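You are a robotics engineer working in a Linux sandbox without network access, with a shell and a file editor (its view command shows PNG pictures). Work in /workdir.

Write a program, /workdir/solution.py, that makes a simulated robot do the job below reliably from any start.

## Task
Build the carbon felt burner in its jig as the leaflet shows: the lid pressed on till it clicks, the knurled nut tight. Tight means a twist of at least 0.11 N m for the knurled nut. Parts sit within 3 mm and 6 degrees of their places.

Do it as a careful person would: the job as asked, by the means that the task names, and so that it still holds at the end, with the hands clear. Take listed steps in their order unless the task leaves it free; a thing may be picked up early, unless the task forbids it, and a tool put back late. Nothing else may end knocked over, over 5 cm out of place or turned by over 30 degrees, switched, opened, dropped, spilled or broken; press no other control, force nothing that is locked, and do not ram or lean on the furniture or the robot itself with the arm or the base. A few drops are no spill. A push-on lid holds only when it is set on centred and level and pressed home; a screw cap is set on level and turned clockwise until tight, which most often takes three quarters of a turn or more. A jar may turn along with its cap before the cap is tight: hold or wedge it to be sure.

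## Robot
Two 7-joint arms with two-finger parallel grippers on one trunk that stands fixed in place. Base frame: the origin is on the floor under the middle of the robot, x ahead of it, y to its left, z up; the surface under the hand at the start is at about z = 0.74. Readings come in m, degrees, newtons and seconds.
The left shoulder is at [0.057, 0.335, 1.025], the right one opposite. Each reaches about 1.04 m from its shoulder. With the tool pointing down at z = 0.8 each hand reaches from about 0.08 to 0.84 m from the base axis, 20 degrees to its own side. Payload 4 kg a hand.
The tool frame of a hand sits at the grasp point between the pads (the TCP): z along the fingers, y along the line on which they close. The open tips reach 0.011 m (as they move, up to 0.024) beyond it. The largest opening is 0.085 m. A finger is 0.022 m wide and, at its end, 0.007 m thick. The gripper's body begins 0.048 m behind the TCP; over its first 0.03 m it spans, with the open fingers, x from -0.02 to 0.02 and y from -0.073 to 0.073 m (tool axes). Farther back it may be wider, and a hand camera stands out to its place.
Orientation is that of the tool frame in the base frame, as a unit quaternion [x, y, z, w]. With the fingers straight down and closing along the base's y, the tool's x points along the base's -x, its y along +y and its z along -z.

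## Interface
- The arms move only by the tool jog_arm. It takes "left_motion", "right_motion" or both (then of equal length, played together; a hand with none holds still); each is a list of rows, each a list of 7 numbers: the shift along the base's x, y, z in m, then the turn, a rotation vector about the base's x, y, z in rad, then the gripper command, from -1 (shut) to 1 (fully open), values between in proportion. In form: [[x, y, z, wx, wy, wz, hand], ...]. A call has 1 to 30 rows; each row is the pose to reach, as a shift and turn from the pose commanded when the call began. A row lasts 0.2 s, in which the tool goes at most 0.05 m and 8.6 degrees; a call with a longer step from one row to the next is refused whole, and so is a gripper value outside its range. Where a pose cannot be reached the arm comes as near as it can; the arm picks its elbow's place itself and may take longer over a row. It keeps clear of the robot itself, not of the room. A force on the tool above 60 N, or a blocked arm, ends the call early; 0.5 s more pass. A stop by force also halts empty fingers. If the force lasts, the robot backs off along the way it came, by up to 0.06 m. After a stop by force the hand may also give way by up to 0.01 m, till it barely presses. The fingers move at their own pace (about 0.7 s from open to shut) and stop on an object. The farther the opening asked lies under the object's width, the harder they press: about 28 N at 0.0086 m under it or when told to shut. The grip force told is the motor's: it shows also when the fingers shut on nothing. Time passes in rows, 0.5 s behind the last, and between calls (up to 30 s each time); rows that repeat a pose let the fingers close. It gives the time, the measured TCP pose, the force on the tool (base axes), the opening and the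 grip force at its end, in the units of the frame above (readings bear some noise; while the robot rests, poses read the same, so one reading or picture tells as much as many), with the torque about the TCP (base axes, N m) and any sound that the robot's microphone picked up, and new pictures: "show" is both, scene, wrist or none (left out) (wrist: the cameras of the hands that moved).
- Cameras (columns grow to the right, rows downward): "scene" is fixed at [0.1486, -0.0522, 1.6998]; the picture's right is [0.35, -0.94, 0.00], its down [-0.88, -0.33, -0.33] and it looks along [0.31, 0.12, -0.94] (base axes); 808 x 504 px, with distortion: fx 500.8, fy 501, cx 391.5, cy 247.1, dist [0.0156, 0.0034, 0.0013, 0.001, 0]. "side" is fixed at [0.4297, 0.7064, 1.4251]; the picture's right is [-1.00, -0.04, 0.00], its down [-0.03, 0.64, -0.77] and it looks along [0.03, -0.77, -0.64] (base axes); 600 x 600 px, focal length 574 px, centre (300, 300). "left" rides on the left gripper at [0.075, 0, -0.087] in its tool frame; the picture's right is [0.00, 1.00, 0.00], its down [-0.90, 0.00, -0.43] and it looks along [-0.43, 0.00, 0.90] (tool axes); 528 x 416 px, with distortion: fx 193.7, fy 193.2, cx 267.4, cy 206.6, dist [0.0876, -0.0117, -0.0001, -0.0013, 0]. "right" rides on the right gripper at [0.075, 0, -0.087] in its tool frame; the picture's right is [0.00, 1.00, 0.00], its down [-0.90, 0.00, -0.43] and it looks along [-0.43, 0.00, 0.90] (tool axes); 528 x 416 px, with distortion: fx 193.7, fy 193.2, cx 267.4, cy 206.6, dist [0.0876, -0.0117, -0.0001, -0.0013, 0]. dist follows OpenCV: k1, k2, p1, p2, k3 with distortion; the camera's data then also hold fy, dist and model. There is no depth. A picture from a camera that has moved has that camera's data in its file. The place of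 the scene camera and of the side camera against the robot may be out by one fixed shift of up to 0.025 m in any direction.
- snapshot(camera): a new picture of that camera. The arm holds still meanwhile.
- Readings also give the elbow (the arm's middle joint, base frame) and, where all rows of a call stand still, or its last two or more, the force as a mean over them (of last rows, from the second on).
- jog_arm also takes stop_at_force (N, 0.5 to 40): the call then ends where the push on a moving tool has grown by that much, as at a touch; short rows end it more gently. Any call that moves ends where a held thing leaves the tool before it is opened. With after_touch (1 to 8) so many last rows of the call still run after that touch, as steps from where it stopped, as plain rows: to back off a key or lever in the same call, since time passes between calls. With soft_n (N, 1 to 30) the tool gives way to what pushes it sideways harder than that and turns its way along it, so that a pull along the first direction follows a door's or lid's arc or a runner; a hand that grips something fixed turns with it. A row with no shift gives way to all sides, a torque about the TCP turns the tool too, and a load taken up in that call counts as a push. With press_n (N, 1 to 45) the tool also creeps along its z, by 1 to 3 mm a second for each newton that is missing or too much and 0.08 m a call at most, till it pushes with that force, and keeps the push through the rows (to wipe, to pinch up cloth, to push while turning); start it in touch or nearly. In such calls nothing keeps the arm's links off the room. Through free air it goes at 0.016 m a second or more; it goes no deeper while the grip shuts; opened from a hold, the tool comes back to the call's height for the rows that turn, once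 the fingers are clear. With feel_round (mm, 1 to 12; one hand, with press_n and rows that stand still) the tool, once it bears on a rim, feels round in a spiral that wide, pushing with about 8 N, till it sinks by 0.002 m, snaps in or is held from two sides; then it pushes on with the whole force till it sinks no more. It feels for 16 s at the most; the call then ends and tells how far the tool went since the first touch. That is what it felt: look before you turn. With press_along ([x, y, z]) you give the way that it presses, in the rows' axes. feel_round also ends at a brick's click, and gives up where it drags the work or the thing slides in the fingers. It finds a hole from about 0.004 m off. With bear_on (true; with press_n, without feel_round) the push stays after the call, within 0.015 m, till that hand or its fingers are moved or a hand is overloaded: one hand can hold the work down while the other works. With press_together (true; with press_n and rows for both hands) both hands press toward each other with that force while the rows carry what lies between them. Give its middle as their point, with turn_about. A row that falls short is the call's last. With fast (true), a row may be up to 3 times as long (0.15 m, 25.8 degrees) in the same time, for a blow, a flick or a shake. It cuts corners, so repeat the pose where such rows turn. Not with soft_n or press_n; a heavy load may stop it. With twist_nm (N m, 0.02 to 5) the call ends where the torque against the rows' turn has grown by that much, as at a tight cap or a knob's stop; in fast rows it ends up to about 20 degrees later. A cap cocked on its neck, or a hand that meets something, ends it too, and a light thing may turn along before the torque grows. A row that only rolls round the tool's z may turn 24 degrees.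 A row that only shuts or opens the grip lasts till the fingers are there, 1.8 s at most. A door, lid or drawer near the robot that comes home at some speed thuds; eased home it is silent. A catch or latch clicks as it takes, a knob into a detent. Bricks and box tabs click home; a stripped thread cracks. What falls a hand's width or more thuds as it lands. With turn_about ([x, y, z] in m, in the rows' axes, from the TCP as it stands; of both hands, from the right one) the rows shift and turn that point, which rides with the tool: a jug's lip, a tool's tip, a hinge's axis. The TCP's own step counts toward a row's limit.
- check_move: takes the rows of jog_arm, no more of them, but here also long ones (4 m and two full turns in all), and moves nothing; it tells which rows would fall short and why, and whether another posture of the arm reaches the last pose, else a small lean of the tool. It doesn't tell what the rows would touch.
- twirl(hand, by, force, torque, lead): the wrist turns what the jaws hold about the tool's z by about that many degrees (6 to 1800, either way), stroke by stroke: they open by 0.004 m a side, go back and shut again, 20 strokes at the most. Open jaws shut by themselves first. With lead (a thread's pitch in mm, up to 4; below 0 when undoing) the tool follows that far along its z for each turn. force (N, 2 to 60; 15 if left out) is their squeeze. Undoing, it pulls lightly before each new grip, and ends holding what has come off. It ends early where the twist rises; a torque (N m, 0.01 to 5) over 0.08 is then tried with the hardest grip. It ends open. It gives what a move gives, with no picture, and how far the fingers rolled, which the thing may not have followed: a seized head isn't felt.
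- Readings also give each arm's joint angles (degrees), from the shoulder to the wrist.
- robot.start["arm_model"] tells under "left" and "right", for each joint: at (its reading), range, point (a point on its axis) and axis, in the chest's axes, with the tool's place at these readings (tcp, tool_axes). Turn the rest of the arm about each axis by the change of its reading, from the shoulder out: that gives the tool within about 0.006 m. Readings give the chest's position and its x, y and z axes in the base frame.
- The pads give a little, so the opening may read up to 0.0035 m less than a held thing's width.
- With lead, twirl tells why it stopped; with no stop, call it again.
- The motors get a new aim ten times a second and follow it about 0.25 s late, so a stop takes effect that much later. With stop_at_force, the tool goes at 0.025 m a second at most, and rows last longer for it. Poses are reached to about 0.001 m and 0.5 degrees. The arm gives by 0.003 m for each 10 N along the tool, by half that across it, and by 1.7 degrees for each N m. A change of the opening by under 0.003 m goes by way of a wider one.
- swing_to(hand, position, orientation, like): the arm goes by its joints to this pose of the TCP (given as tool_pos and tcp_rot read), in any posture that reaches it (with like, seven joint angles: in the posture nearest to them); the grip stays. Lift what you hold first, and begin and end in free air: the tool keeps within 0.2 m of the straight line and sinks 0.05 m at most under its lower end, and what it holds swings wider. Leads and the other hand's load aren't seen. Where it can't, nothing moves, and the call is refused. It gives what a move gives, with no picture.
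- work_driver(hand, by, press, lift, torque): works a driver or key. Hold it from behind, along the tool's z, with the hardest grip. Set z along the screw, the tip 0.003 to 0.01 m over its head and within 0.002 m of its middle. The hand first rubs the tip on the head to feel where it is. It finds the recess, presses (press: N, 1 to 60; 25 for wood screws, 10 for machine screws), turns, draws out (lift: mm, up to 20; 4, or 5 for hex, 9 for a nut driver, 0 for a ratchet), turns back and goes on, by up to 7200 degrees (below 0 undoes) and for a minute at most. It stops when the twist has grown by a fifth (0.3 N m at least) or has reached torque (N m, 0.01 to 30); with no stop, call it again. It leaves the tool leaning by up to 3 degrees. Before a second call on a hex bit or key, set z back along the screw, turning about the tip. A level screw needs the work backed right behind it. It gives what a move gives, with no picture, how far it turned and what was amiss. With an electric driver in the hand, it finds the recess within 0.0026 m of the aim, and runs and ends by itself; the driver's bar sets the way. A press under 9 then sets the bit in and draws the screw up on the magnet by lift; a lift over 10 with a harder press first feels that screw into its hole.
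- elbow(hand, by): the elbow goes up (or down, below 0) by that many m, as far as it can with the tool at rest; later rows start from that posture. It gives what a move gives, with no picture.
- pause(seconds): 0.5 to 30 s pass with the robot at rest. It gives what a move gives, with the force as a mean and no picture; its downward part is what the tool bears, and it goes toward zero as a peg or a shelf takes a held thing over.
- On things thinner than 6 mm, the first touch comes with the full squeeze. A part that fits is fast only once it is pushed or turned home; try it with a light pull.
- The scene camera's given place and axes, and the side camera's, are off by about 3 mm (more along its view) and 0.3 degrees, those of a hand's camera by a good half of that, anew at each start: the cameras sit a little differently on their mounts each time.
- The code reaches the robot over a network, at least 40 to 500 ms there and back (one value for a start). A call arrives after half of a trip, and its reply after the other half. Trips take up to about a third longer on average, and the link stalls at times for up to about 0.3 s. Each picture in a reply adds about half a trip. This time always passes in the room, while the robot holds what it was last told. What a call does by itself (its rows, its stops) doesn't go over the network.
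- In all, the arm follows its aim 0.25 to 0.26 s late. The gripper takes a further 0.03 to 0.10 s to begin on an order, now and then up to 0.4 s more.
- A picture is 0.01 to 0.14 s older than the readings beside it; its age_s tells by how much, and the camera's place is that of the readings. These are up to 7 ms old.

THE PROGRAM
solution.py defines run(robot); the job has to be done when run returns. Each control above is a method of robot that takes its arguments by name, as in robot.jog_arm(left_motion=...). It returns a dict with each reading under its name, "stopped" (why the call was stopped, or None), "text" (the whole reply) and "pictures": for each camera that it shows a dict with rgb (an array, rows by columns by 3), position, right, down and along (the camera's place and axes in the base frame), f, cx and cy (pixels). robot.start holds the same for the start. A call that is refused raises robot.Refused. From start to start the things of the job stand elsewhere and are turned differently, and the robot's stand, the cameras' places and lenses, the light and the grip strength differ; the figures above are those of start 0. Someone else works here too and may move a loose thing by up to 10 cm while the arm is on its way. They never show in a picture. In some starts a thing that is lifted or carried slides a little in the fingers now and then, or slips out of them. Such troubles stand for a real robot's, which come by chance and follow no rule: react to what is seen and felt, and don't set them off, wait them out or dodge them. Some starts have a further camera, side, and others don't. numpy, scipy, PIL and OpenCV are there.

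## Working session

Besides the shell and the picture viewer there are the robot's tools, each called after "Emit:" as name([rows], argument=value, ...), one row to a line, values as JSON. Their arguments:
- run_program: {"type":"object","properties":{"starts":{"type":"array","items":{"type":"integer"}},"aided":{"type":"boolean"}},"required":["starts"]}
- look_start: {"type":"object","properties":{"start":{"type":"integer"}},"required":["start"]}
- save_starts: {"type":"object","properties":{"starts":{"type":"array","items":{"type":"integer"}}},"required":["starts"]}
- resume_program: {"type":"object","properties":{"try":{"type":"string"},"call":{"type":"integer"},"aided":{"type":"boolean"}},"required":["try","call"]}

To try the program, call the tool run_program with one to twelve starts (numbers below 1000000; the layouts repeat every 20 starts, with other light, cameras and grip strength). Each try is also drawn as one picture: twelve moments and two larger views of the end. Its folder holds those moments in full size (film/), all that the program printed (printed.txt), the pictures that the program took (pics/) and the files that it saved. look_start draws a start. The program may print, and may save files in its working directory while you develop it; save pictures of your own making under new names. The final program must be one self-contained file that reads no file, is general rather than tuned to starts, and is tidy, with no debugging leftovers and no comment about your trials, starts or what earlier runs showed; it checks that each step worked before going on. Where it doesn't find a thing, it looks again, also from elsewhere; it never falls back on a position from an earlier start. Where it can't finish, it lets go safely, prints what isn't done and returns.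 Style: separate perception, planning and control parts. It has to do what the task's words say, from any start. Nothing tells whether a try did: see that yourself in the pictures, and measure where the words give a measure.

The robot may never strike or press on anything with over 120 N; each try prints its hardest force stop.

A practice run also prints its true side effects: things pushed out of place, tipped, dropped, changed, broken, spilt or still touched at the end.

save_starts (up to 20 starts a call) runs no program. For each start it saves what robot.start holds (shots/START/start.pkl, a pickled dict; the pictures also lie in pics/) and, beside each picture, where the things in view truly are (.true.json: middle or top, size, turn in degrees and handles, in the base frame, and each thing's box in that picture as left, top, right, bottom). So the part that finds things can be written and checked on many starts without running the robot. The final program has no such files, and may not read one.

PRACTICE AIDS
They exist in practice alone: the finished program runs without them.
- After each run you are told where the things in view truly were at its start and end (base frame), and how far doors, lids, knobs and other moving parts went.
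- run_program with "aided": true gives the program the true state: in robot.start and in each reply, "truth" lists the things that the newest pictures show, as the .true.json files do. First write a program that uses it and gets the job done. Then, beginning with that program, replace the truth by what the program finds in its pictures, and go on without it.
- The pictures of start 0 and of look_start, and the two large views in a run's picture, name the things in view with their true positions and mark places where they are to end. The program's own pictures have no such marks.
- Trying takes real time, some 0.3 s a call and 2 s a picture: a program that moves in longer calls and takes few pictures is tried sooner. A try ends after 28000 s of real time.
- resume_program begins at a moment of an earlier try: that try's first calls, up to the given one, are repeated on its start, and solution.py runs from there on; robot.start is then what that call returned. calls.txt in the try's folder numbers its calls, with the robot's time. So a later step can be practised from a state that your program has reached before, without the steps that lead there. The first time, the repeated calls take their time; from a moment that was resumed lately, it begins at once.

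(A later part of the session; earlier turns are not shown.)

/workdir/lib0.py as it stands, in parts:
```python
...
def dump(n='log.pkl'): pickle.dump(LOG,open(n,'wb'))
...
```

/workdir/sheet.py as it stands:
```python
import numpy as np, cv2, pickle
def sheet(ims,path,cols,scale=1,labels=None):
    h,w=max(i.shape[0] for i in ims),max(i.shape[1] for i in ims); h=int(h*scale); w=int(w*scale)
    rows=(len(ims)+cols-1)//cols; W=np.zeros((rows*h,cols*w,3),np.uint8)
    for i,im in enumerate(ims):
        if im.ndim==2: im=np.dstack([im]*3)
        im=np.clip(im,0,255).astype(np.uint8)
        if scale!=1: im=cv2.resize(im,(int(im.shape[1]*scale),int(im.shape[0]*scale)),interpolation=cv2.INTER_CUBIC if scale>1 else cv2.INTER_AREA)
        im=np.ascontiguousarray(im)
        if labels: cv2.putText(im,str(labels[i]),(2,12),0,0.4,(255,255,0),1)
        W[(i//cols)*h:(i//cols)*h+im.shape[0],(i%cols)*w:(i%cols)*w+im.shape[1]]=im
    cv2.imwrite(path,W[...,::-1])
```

```bash
cd /workdir; python3 -c "
import pickle,numpy as np,json
L=pickle.load(open('runs/008_start41/log.pkl','rb'))
for i,l in enumerate(L): print(i,l['tag'],l['side'],np.round(l['pic']['position'],3), l['read']['time'])
print(L[1]['pic'].keys())
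for t in L[0]['truth']: print(t)
"; cat runs/008_start41/calls.txt | head -30; df -h /workdir
```

```text
0 scene left [ 0.318 -0.093  1.755] 7.3
1 first left [0.344 0.102 1.138] 10.0
2 survey left [0.347 0.171 1.007] 12.1
3 survey left [0.492 0.17  1.008] 14.2
4 survey left [0.489 0.011 1.009] 16.2
5 survey left [0.352 0.013 1.007] 18.3
6 rot left [ 0.522 -0.05   0.944] 25.5
7 rot left [ 0.528 -0.05   0.947] 28.1
8 rot left [ 0.526 -0.051  0.944] 31.0
9 rot left [ 0.524 -0.049  0.946] 33.9
10 rot left [ 0.525 -0.049  0.945] 36.1
11 tin left [0.45  0.011 0.922] 42.4
12 tin left [ 0.449 -0.109  0.92 ] 44.2
13 look carbon felt coil left [0.548 0.231 0.903] 48.8
14 look carbon felt coil left [0.547 0.131 0.904] 51.5
15 pre carbon felt coil left [0.528 0.181 0.891] 53.1
16 look drilled inner wall left [0.291 0.103 0.902] 57.5
17 look drilled inner wall left [0.288 0.005 0.903] 59.3
18 pre drilled inner wall left [0.27  0.054 0.892] 61.0
19 look white wick ring left [0.582 0.086 0.922] 65.3
20 look white wick ring left [ 0.583 -0.013  0.924] 67.4
21 pre white wick ring left [0.562 0.037 0.893] 69.0
22 look gauze cover left [0.401 0.22  0.902] 74.0
23 look gauze cover left [0.402 0.12  0.904] 76.6
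24 pre gauze cover left [0.384 0.168 0.892] 78.3
25 first right [ 0.344 -0.102  1.138] 87.5
26 survey right [ 0.351 -0.269  1.007] 89.8
27 survey right [ 0.489 -0.271  1.007] 91.9
28 survey right [ 0.491 -0.11   1.008] 93.9
29 survey right [ 0.351 -0.11   1.011] 96.0
30 rot right [ 0.525 -0.05   0.942] 98.3
31 rot right [ 0.524 -0.051  0.947] 100.8
32 rot right [ 0.525 -0.051  0.947] 103.7
33 rot right [ 0.524 -0.051  0.946] 106.6
34 rot right [ 0.526 -0.049  0.945] 108.8
35 tin right [0.45  0.011 0.924] 115.1
36 tin right [ 0.45  -0.111  0.922] 117.0
37 look brass core tube right [ 0.336 -0.015  0.924] 119.9
38 look brass core tube right [ 0.336 -0.118  0.923] 121.7
39 pre brass core tube right [ 0.314 -0.067  0.892] 123.4
40 look brass flame spreader right [ 0.532 -0.083  0.922] 127.3
41 look brass flame spreader right [ 0.531 -0.183  0.923] 129.2
42 pre brass flame spreader right [ 0.514 -0.136  0.892] 130.9
43 look brown burner lid right [ 0.356 -0.084  0.924] 134.8
44 look brown burner lid right [ 0.356 -0.186  0.922] 136.7
45 pre brown burner lid right [ 0.332 -0.135  0.893] 138.3
46 look knurled nut right [ 0.585 -0.018  0.923] 142.7
47 look knurled nut right [ 0.587 -0.118  0.922] 144.6
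48 pre knurled nut right [ 0.564 -0.067  0.893] 146.3
dict_keys(['position', 'right', 'down', 'along', 'f', 'cx', 'cy', 'fy', 'dist', 'model', 'age_s', 'rgb'])
{'name': 'brass core tube', 'centre': [0.39, -0.065, 0.768], 'size': [0.013, 0.012, 0.032], 'yaw': -31.0, 'tilt': 0, 'foot_top_z': [0.752, 0.783]}
{'name': 'carbon felt coil', 'centre': [0.604, 0.18, 0.752], 'size': [0.031, 0.031, 0.024], 'yaw': 104.0, 'tilt': 0, 'foot_top_z': [0.74, 0.764]}
{'name': 'drilled inner wall', 'centre': [0.345, 0.054, 0.752], 'size': [0.036, 0.036, 0.024], 'yaw': 86.0, 'tilt': 0, 'foot_top_z': [0.74, 0.764]}
{'name': 'white wick ring', 'centre': [0.637, 0.037, 0.759], 'size': [0.051, 0.051, 0.022], 'yaw': 103.0, 'tilt': 22, 'foot_top_z': [0.737, 0.781]}
{'name': 'gauze cover', 'centre': [0.458, 0.168, 0.753], 'size': [0.043, 0.043, 0.009], 'yaw': -41.0, 'tilt': 26, 'foot_top_z': [0.736, 0.771]}
{'name': 'brass flame spreader', 'centre': [0.588, -0.133, 0.757], 'size': [0.028, 0.027, 0.01], 'yaw': -40.0, 'tilt': 0, 'foot_top_z': [0.752, 0.762]}
{'name': 'brown burner lid', 'centre': [0.41, -0.134, 0.762], 'size': [0.06, 0.06, 0.021], 'yaw': -157.0, 'tilt': 0, 'foot_top_z': [0.752, 0.773]}
{'name': 'knurled nut', 'centre': [0.64, -0.067, 0.75], 'size': [0.02, 0.019, 0.012], 'yaw': 98.0, 'tilt': 90, 'foot_top_z': [0.736, 0.763]}
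{'name': 'red lead', 'centre': [0.634, 0.41, 0.743], 'corners': [[0.56, 0.434, 0.742], [0.558, 0.391, 0.742], [0.731, 0.38, 0.746], [0.731, 0.44, 0.746]], 'top_z': 0.747}
1 3.5 s swing_to
2 7.3 s swing_to
3 7.5 s snapshot
4 10.0 s jog_arm
5 10.2 s snapshot
6 12.1 s jog_arm
7 12.2 s snapshot
8 14.2 s jog_arm
9 14.3 s snapshot
10 16.2 s jog_arm
11 16.4 s snapshot
12 18.3 s jog_arm
13 18.5 s snapshot
14 25.5 s jog_arm
15 25.6 s snapshot
16 28.1 s jog_arm
17 28.3 s snapshot
18 31.0 s jog_arm
19 31.1 s snapshot
20 33.9 s jog_arm
21 34.0 s snapshot
22 36.1 s jog_arm
23 36.3 s snapshot
24 38.6 s jog_arm
25 40.9 s jog_arm
26 42.4 s jog_arm
27 42.5 s snapshot
28 44.2 s jog_arm
29 44.4 s snapshot
30 47.5 s jog_arm
Filesystem      Size  Used Avail Use% Mounted on
/dev/vda        252G  2.6G   79G   4% /
```

View /workdir/start0/pics/000_scene.png

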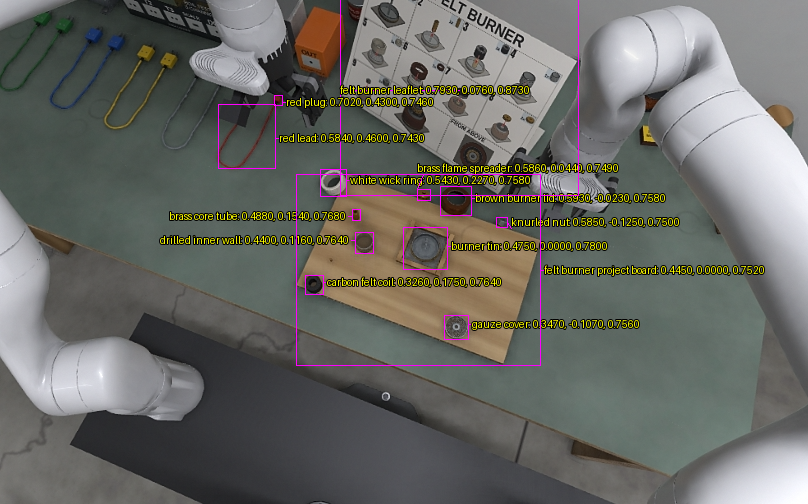

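```bash
cd /workdir; python3 -c "
import pickle,numpy as np
from sheet import sheet
L=pickle.load(open('runs/008_start41/log.pkl','rb'))
idx=[1,2,3,4,5,6,7,8,9,11,12,25]
sheet([L[i]['pic']['rgb'] for i in idx],'v/a.png',3,1,[L[i]['tag'] for i in idx])
"
```

```text
(no output)
```

View /workdir/v/a.png

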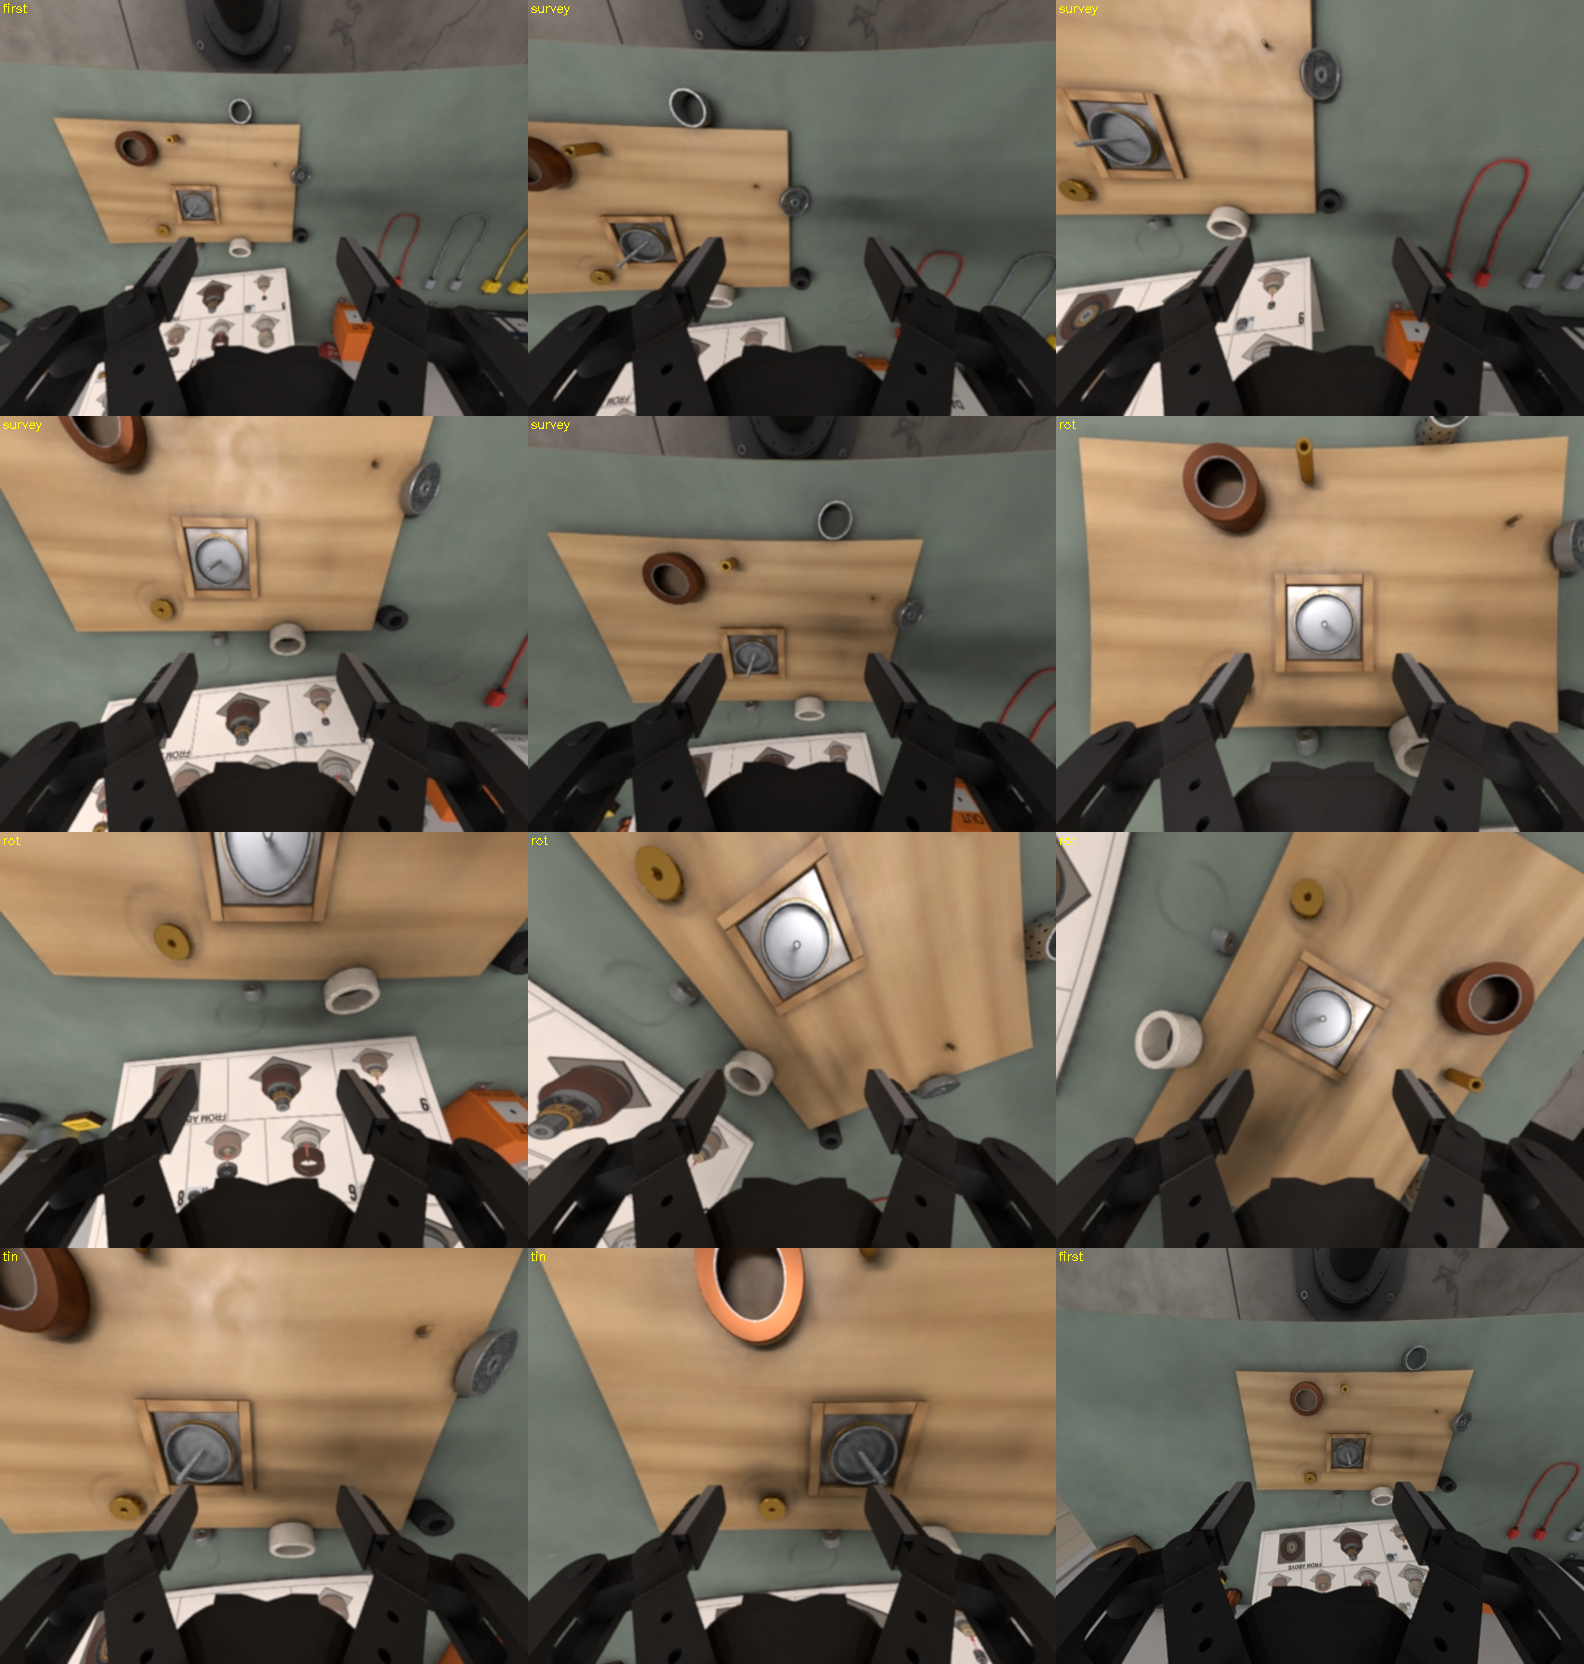

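```bash
mkdir -p /workdir/src && cd /workdir && cat > src/b_geometry.py <<'EOF'
# ======================================================================================
# Geometry
# ======================================================================================

UP = np.array([0.0, 0.0, 1.0])
TOOL_DOWN = np.diag([-1.0, 1.0, -1.0])


def unit(v):
    return v / np.linalg.norm(v, axis=-1, keepdims=True)


def turn(axis, degrees):
    return Rotation.from_rotvec(unit(np.asarray(axis, float)) * np.radians(degrees)).as_matrix()


def heading(degrees):
    return np.array([np.cos(np.radians(degrees)), np.sin(np.radians(degrees)), 0.0])


def tool_rotation(yaw=0.0, pitch=0.0):
    """Fingers down; a positive pitch lifts the camera's side, the yaw turns about the vertical."""
    return turn(UP, yaw) @ turn([0, 1, 0], pitch) @ TOOL_DOWN


def angle_between(a, b):
    return np.degrees(np.arccos(np.clip(np.dot(unit(a), unit(b)), -1, 1)))


def frame_about(axis):
    """Rows: two directions across the axis, then the axis."""
    first = unit(np.cross(axis, np.eye(3)[np.argmin(np.abs(axis))]))
    return np.stack([first, np.cross(axis, first), axis])


def box_corners(x, y, z):
    return np.array(list(itertools.product(x, y, z)), float)


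def finger_reach(width):
    """How far the finger tips stand beyond the TCP at this opening."""
    return np.sqrt(0.05715 ** 2 - (width / 2 - 0.00544) ** 2) - 0.0325


def gripper_hulls(width):
    """Convex pieces of the gripper as corner points in the tool frame."""
    tip, half = finger_reach(width), width / 2
    hulls = [box_corners((-0.03, 0.03), (-0.045, 0.045), (-0.075, -0.05))]
    for side in (-1, 1):
        pad = box_corners((-0.011, 0.011), (side * half, side * (half + 0.0075)), (tip - 0.038, tip))
        back = box_corners((-0.008, 0.008), (side * half, side * (half + 0.016)), (tip - 0.038, tip - 0.022))
        joint = box_corners((-0.02, 0.02), (side * (half + 0.001), side * (half + 0.031)), (tip - 0.05, tip - 0.04))
        root = box_corners((-0.02, 0.02), (side * 0.008, side * (half / 2 + 0.052)), (-0.085, -0.075))
        hulls += [np.vstack([pad, back]), np.vstack([joint, root])]
    return hulls
EOF
cat > src/c_view.py <<'EOF'
# ======================================================================================
# Perception: pictures
# ======================================================================================

CAMERA_IN_TOOL = np.array([0.075, 0.0, -0.087])
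CAMERA_AXES_IN_TOOL = np.array([[0.0, 1.0, 0.0], [-0.9026, 0.0, -0.4305], [-0.4305, 0.0, 0.9026]])


def sample(image, uv, how=cv2.INTER_LINEAR):
    """The image's values at pixel positions of any shape; zero outside of it."""
    flat = np.asarray(uv, np.float32).reshape(-1, 2)
    count = len(flat)
    grid = np.concatenate([flat, np.zeros((-count % 512, 2), np.float32)]).reshape(-1, 512, 2)
    values = cv2.remap(image, grid, None, how)
    return values.reshape((-1,) + image.shape[2:])[:count].reshape(uv.shape[:-1] + image.shape[2:])


def masked_blur(image, mask, sigma):
    weight = mask.astype(np.float32)
    total = cv2.GaussianBlur(weight, (0, 0), sigma) + 1e-4
    if image.ndim == 3:
        weight, total = weight[..., None], total[..., None]
    return cv2.GaussianBlur(image * weight, (0, 0), sigma) / total


class View:
    """A picture of a hand's camera, with the camera's pose and the pixels that the gripper leaves free."""

    def __init__(self, picture, width, mount):
        self.rgb = np.asarray(picture["rgb"])[..., :3]
        self.focal = np.array([picture["f"], picture.get("fy", picture["f"])], float)
        self.principal = np.array([picture["cx"], picture["cy"]], float)
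        self.distortion = np.array(picture.get("dist", np.zeros(5)), float)
        left, _, right = np.linalg.svd(np.array([picture["right"], picture["down"], picture["along"]], float))
        self.told_axes, self.told_position = left @ right, np.array(picture["position"], float)
        self.tool_rotation = self.told_axes.T @ CAMERA_AXES_IN_TOOL
        self.tool_position = self.told_position - self.tool_rotation @ CAMERA_IN_TOOL
        self.log = np.log(self.rgb.astype(np.float32) + 12)
        self.set_mount(mount)
        self.free = self._free_pixels(width)

    def set_mount(self, mount):
        """mount: the camera's shift and turn against its told pose, in its own axes."""
        self.position = self.told_position + mount[:3] @ self.told_axes
        self.axes = Rotation.from_rotvec(-mount[3:]).as_matrix() @ self.told_axes

    def project(self, points):
        local = (points - self.position) @ self.axes.T
        depth = np.maximum(local[..., 2], 0.004)
        x, y = np.clip(local[..., 0] / depth, -2, 2), np.clip(local[..., 1] / depth, -2, 2)
        k1, k2, p1, p2, k3 = self.distortion
        r2 = np.minimum(x * x + y * y, 3.2)
        gain = 1 + r2 * (k1 + r2 * (k2 + r2 * k3))
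        bent = np.stack([x * gain + 2 * p1 * x * y + p2 * (r2 + 2 * x * x),
                         y * gain + 2 * p2 * x * y + p1 * (r2 + 2 * y * y)], -1)
        return bent * self.focal + self.principal

    def sees(self, points):
        return sample(self.free, self.project(points), cv2.INTER_NEAREST) > 0

    def _free_pixels(self, width):
        free = np.ones(self.rgb.shape[:2], np.uint8)
        for hull in gripper_hulls(width):
            mix = np.linspace(0, 1, 5)[:, None, None, None]
            points = (mix * hull[:, None] + (1 - mix) * hull).reshape(-1, 3)
            uv = self.project(self.tool_position + points @ self.tool_rotation.T)
            cv2.fillConvexPoly(free, cv2.convexHull(np.round(uv).astype(np.int32)), 0)
        return cv2.erode(free, np.ones((7, 7), np.uint8), borderValue=0)
EOF
cat > src/a_head.py <<'EOF'
import itertools
import cv2
import numpy as np
from scipy.spatial.transform import Rotation
EOF
cat > dev.py <<'EOF'
import glob,pickle,sys,time,os
src=''.join(open(f).read()+'\n\n' for f in sorted(glob.glob('/workdir/src/*.py')))
open('/workdir/built.py','w').write(src.rstrip()+'\n')
from built import *
from sheet import sheet
np.set_printoptions(precision=2,suppress=True,linewidth=200)
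def load(r): return pickle.load(open(r+'/log.pkl','rb'))
def mk(l,mount=None): return View(l['pic'],l['read'][l['side']+'_width'],np.zeros(6) if mount is None else mount)
def truth(L):
    T={}
    for l in L:
        for t in l['truth'] or []: T.setdefault(t['name'],t)
    return T
R8=sorted(glob.glob('/workdir/runs/008_*')); R7=sorted(glob.glob('/workdir/runs/007_*'))
EOF
cat > t1.py <<'EOF'
from dev import *
L=load('runs/006_start18'); ims=[];lab=[]
ls=[l for l in L if l['tag'].startswith('above')][::1][:8]+[load(R8[0])[7]]
for l in ls:
    v=mk(l); im=((v.rgb/255.)**.55*255).astype(np.uint8).copy(); cs,_=cv2.findContours(v.free,cv2.RETR_LIST,cv2.CHAIN_APPROX_NONE); cv2.drawContours(im,cs,-1,(0,255,0),1); ims.append(im); lab.append(l['tag'])
sheet(ims,'v/a.png',3,1,lab)
EOF
python3 t1.py
```

```text
(no output)
```

View /workdir/v/a.png

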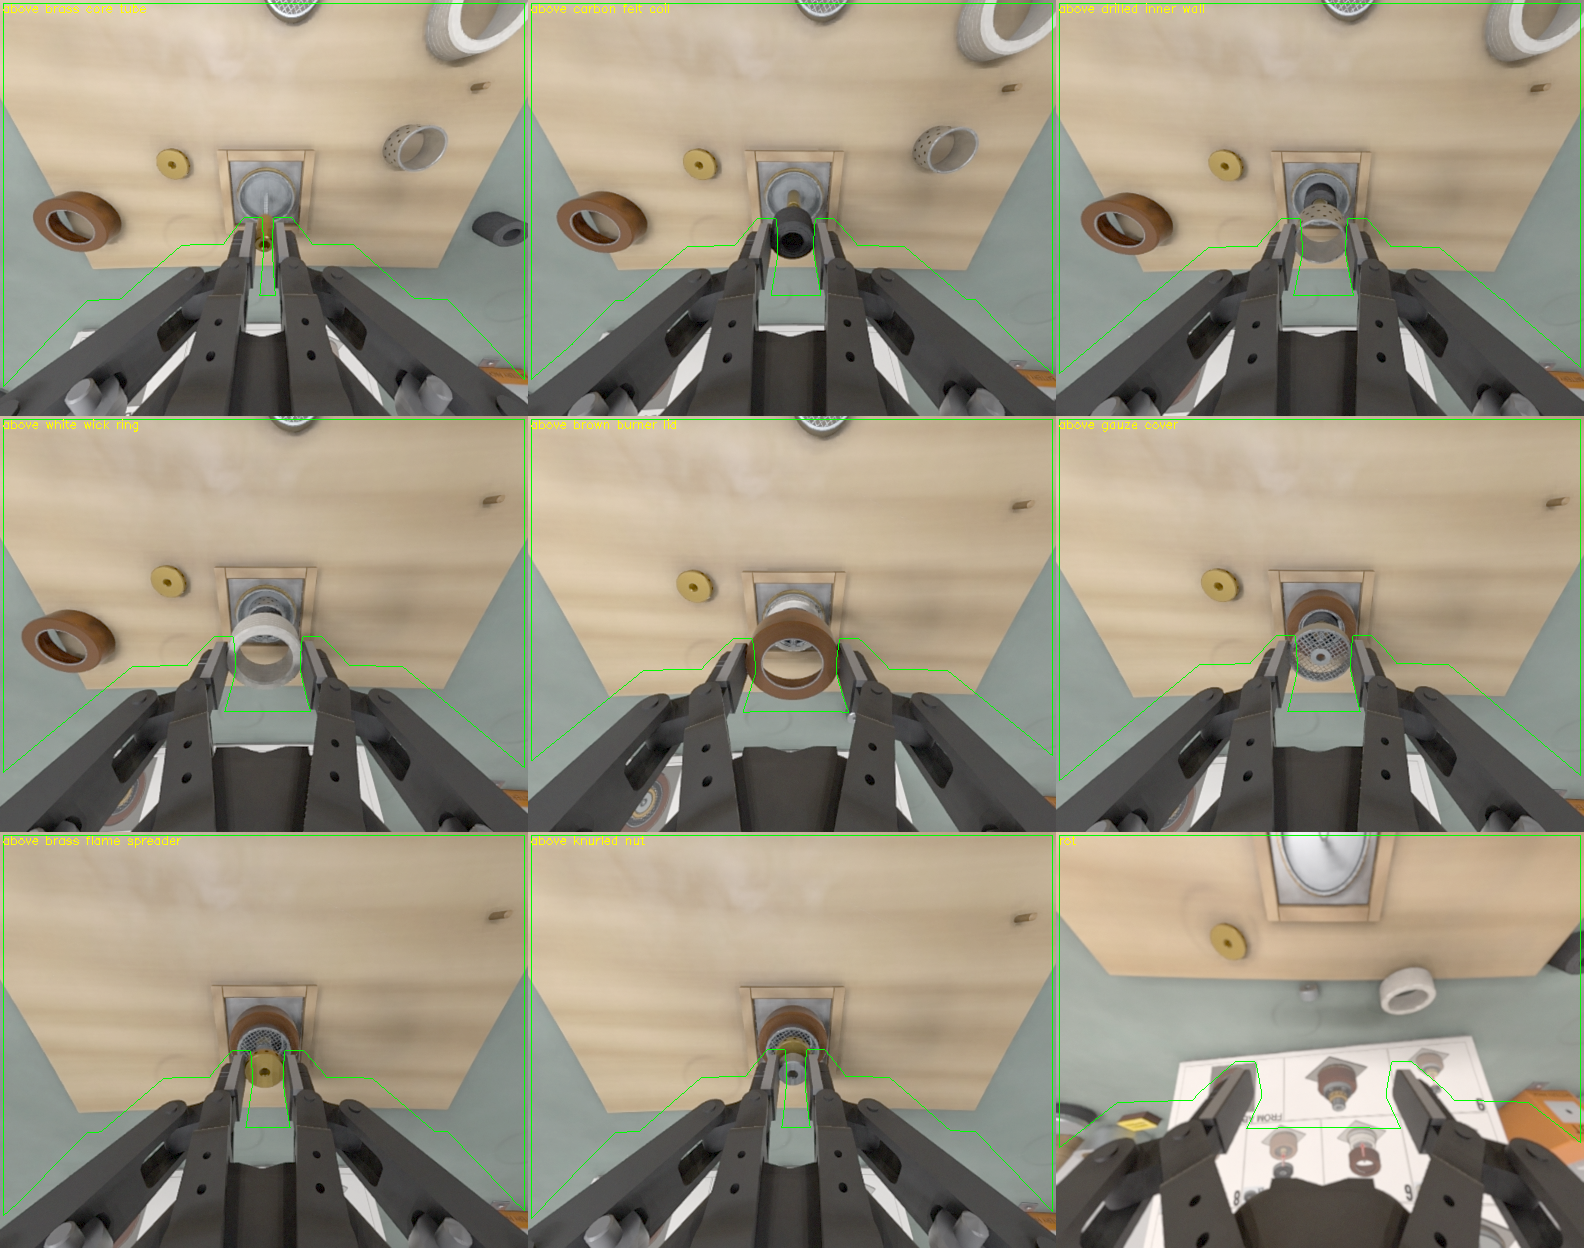

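```bash
cd /workdir && python3 - <<'EOF'
s=open('src/b_geometry.py').read()
s=s.replace('''    hulls = [box_corners((-0.03, 0.03), (-0.045, 0.045), (-0.075, -0.05))]''','''    hulls = [box_corners((-0.02, 0.02), (-0.04, 0.04), (-0.078, -0.048))]''')
s=s.replace('''back = box_corners((-0.008, 0.008), (side * half, side * (half + 0.016)), (tip - 0.038, tip - 0.022))''','''back = box_corners((-0.008, 0.008), (side * half, side * (half + 0.016)), (tip - 0.04, tip - 0.026))''')
s=s.replace('''joint = box_corners((-0.02, 0.02), (side * (half + 0.001), side * (half + 0.031)), (tip - 0.05, tip - 0.04))''','''joint = box_corners((-0.02, 0.02), (side * half, side * (half + 0.03)), (tip - 0.055, tip - 0.044))''')
open('src/b_geometry.py','w').write(s)
EOF
cat > src/d_calib.py <<'EOF'
def calibrate_mount(views, centre):
    """The camera's true seat on the hand, from pictures of the board taken while it turns on the spot.

    The pictures are laid onto the board's plane and the mount is changed until they agree.
    """
    count = len(views)
    spread = np.r_[[0.002] * 3, [0.003] * 3, np.tile([0.0002] * 3 + [0.0006] * 3, count)]
    state = np.zeros(len(spread))
    for step, blur, rounds in ((0.003, 1.3, 3), (0.0015, 1.2, 3), (0.001, 1.2, 3)):
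        x, y = np.meshgrid(np.arange(-0.13, 0.11, step), np.arange(-0.15, 0.15, step), indexing="ij")
        on_jig = np.maximum(abs(x), abs(y)) < JIG_HALF + 0.004
        points = np.stack([x + centre[0], y + centre[1], np.where(on_jig, JIG_TOP - 0.002, BOARD_TOP)], -1)
        for _ in range(rounds):
            images, masks = [], []
            for view, own in zip(views, state[6:].reshape(count, 6)):
                view.set_mount(state[:6] + own)
                masks.append(view.sees(points))
                flat = sample(cv2.GaussianBlur(view.log.mean(2), (0, 0), 500 * step), view.project(points))
                detail = masked_blur(flat, masks[-1], blur) - masked_blur(flat, masks[-1], 3 * blur)
                images.append(np.tanh(detail / 0.15))
            masks = np.array([cv2.erode(m.astype(np.uint8), np.ones((7, 7), np.uint8)) for m in masks], float)
            share = masks / np.maximum(masks.sum(0), 1)
            mean = (share * images).sum(0)
            slope = np.stack(np.gradient(mean, step) + (np.zeros_like(mean),), -1)
            used = (masks.sum(0) >= 2) & (np.linalg.norm(slope, axis=-1) * step > 0.008)
            slope, share, masks = slope[used], share[:, used], masks[:, used]
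            error = np.array(images)[:, used] - mean[used]
            jacobian = np.zeros((count, used.sum(), len(state)))
            for i, view in enumerate(views):
                ray = points[used] - view.position
                across = slope - np.outer((slope * ray).sum(1) / ray[:, 2], UP)
                jacobian[i, :, :6] = np.c_[across @ view.axes.T, np.cross(ray, across) @ view.axes.T]
                jacobian[i, :, 6 + 6 * i:12 + 6 * i] = jacobian[i, :, :6]
            jacobian = (jacobian - (share[..., None] * jacobian).sum(0)).reshape(-1, len(state))
            weight = (masks / (1 + (error / 0.08) ** 2)).ravel() / 0.3 ** 2
            normal = jacobian.T @ (jacobian * weight[:, None]) + np.diag(spread ** -2)
            state += np.linalg.solve(normal, jacobian.T @ (weight * error.ravel()) - state / spread ** 2)
    for view in views:
        view.set_mount(state[:6])
    calibrate_mount.dbg = state, np.sqrt(np.diag(np.linalg.inv(normal)))[:6], mean
    return state[:6]
EOF
cat >> src/a_head.py <<'EOF'

TABLE_TOP, BOARD_TOP, JIG_TOP, JIG_HALF = 0.740, 0.752, 0.764, 0.045
EOF
cat > t1.py <<'EOF'
from dev import *
M={}; ims=[]
for r in R8:
    L=load(r); T=truth(L); tin=np.array(T['burner tin']['centre'])
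    for s in ('left','right'):
        t=time.time(); vs=[mk(l) for l in L if l['tag']=='rot' and l['side']==s]
        m=calibrate_mount(vs,tin); st,sg,mean=calibrate_mount.dbg; M[r,s]=m
        own=st[6:].reshape(-1,6)
        print(r[-2:],s[0],m[:3]*1e3,np.degrees(m[3:]),'sg',sg[:3]*1e3,np.degrees(sg[3:]),'own',abs(own[:,:3]).max().round(5)*1e3,np.degrees(abs(own[:,3:]).max()).round(2),round(time.time()-t,1))
        ims.append(mean*127+128)
pickle.dump(M,open('mounts.pkl','wb')); sheet(ims[:8],'v/a.png',4)
EOF
python3 t1.py
```

```text
41 l [0.45 0.16 1.87] [ 0.03 -0.05 -0.03] sg [0.14 0.18 0.3 ] [0.04 0.03 0.06] own 0.2 0.03 4.6
41 r [0.29 1.69 1.4 ] [-0.02  0.02  0.03] sg [0.15 0.17 0.3 ] [0.03 0.04 0.06] own 0.45 0.03 5.4
43 l [ 0.96  0.48 -2.35] [ 0.02 -0.08 -0.14] sg [0.13 0.17 0.31] [0.03 0.03 0.06] own 0.21000000000000002 0.03 5.2
43 r [-0.45 -1.58 -1.33] [ 0.19 -0.01 -0.07] sg [0.14 0.17 0.31] [0.03 0.03 0.06] own 0.33 0.07 5.3
45 l [0.01 0.35 1.99] [-0.05 -0.11  0.22] sg [0.15 0.18 0.3 ] [0.04 0.04 0.07] own 0.35 0.05 4.8
45 r [ 0.82 -0.06 -0.83] [0.12 0.01 0.09] sg [0.15 0.18 0.31] [0.04 0.04 0.07] own 0.13999999999999999 0.04 5.1
46 l [ 0.55  0.51 -1.87] [ 0.06 -0.15  0.06] sg [0.14 0.17 0.3 ] [0.03 0.03 0.06] own 0.19 0.04 4.3
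46 r [ 0.06  1.27 -4.04] [0.09 0.04 0.13] sg [0.14 0.18 0.31] [0.03 0.03 0.07] own 0.39 0.03 3.5
47 l [-0.46  0.92 -1.  ] [-0.03 -0.18  0.02] sg [0.14 0.18 0.3 ] [0.03 0.03 0.06] own 0.15 0.04 3.9
47 r [-0.36  0.01  3.2 ] [-0.25  0.01  0.01] sg [0.13 0.18 0.3 ] [0.03 0.03 0.06] own 0.17 0.04 3.4
48 l [0.79 1.03 0.11] [-0.06 -0.14  0.18] sg [0.14 0.18 0.3 ] [0.03 0.03 0.06] own 0.42000000000000004 0.06 3.3
48 r [ 1.   -0.2   0.29] [ 0.14 -0.23 -0.12] sg [0.13 0.18 0.3 ] [0.03 0.03 0.06] own 0.2 0.05 3.6
49 l [ 1.12 -0.47 -1.34] [ 0.09 -0.19 -0.07] sg [0.14 0.17 0.3 ] [0.03 0.03 0.06] own 0.13999999999999999 0.05 3.8
49 r [ 0.43 -0.96  1.17] [-0.   -0.13 -0.  ] sg [0.14 0.17 0.3 ] [0.03 0.03 0.06] own 0.18000000000000002 0.04 4.9
52 l [ 0.16  0.32 -2.94] [0.12 0.05 0.  ] sg [0.14 0.17 0.3 ] [0.03 0.04 0.06] own 0.27999999999999997 0.04 4.1
52 r [ 0.64  1.87 -0.8 ] [0.07 0.03 0.06] sg [0.13 0.17 0.3 ] [0.03 0.03 0.06] own 0.17 0.02 4.3
54 l [-0.04  0.59 -0.09] [-0.01 -0.05 -0.02] sg [0.14 0.18 0.3 ] [0.04 0.03 0.07] own 0.17 0.02 3.8
54 r [-0.54 -0.18  1.13] [0.03 0.01 0.05] sg [0.15 0.18 0.3 ] [0.03 0.04 0.07] own 0.12999999999999998 0.02 3.5
55 l [-0.33  1.38 -1.45] [-0.07  0.04  0.05] sg [0.13 0.18 0.31] [0.03 0.04 0.06] own 0.27999999999999997 0.04 3.7
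55 r [-2.22  0.6   1.26] [ 0.02 -0.1  -0.22] sg [0.13 0.18 0.3 ] [0.03 0.03 0.06] own 0.1 0.04 3.1
56 l [0.28 1.17 0.39] [-0.07 -0.3   0.14] sg [0.15 0.18 0.3 ] [0.03 0.04 0.07] own 0.22 0.04 3.8
56 r [ 0.44  1.53 -0.12] [ 0.08 -0.17  0.09] sg [0.14 0.19 0.31] [0.04 0.03 0.06] own 0.23 0.05 4.0
57 l [ 1.09 -0.07  0.1 ] [-0.06 -0.19  0.15] sg [0.14 0.17 0.3 ] [0.03 0.04 0.06] own 0.21000000000000002 0.04 4.4
57 r [ 1.63  0.89 -1.02] [ 0.08  0.   -0.08] sg [0.13 0.17 0.3 ] [0.03 0.03 0.06] own 0.38 0.04 5.3
```

```bash
cd /workdir && cat > t1.py <<'EOF'
from dev import *
M=pickle.load(open('mounts.pkl','rb'))
P=['brass core tube','carbon felt coil','drilled inner wall','white wick ring','brown burner lid','gauze cover','brass flame spreader','knurled nut']
rows={p:[] for p in P}
for r in R8[:12]:
    L=load(r)
    for p in P:
        ls=[l for l in L if l['tag']=='look '+p]
        if not ls: continue
        l=ls[len(rows[p])%2]; v=mk(l,M[r,l['side']]); t=[t for t in l['truth'] if t['name']==p]
        if not t: rows[p].append(np.zeros((130,130,3))); continue
        uv=v.project(np.array(t[0]['centre'])); h=max(t[0]['size'])*0.8/np.linalg.norm(v.position-t[0]['centre'])*193*1.15+3
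        sc=65/h; im=cv2.warpAffine(v.rgb,np.array([[sc,0,65-uv[0]*sc],[0,sc,65-uv[1]*sc]]),(130,130),flags=cv2.INTER_CUBIC)
        rows[p].append((im/255.)**.75*255)
sheet(sum([rows[p] for p in P],[]),'v/a.png',12)
EOF
python3 t1.py
```

```text
(no output)
```

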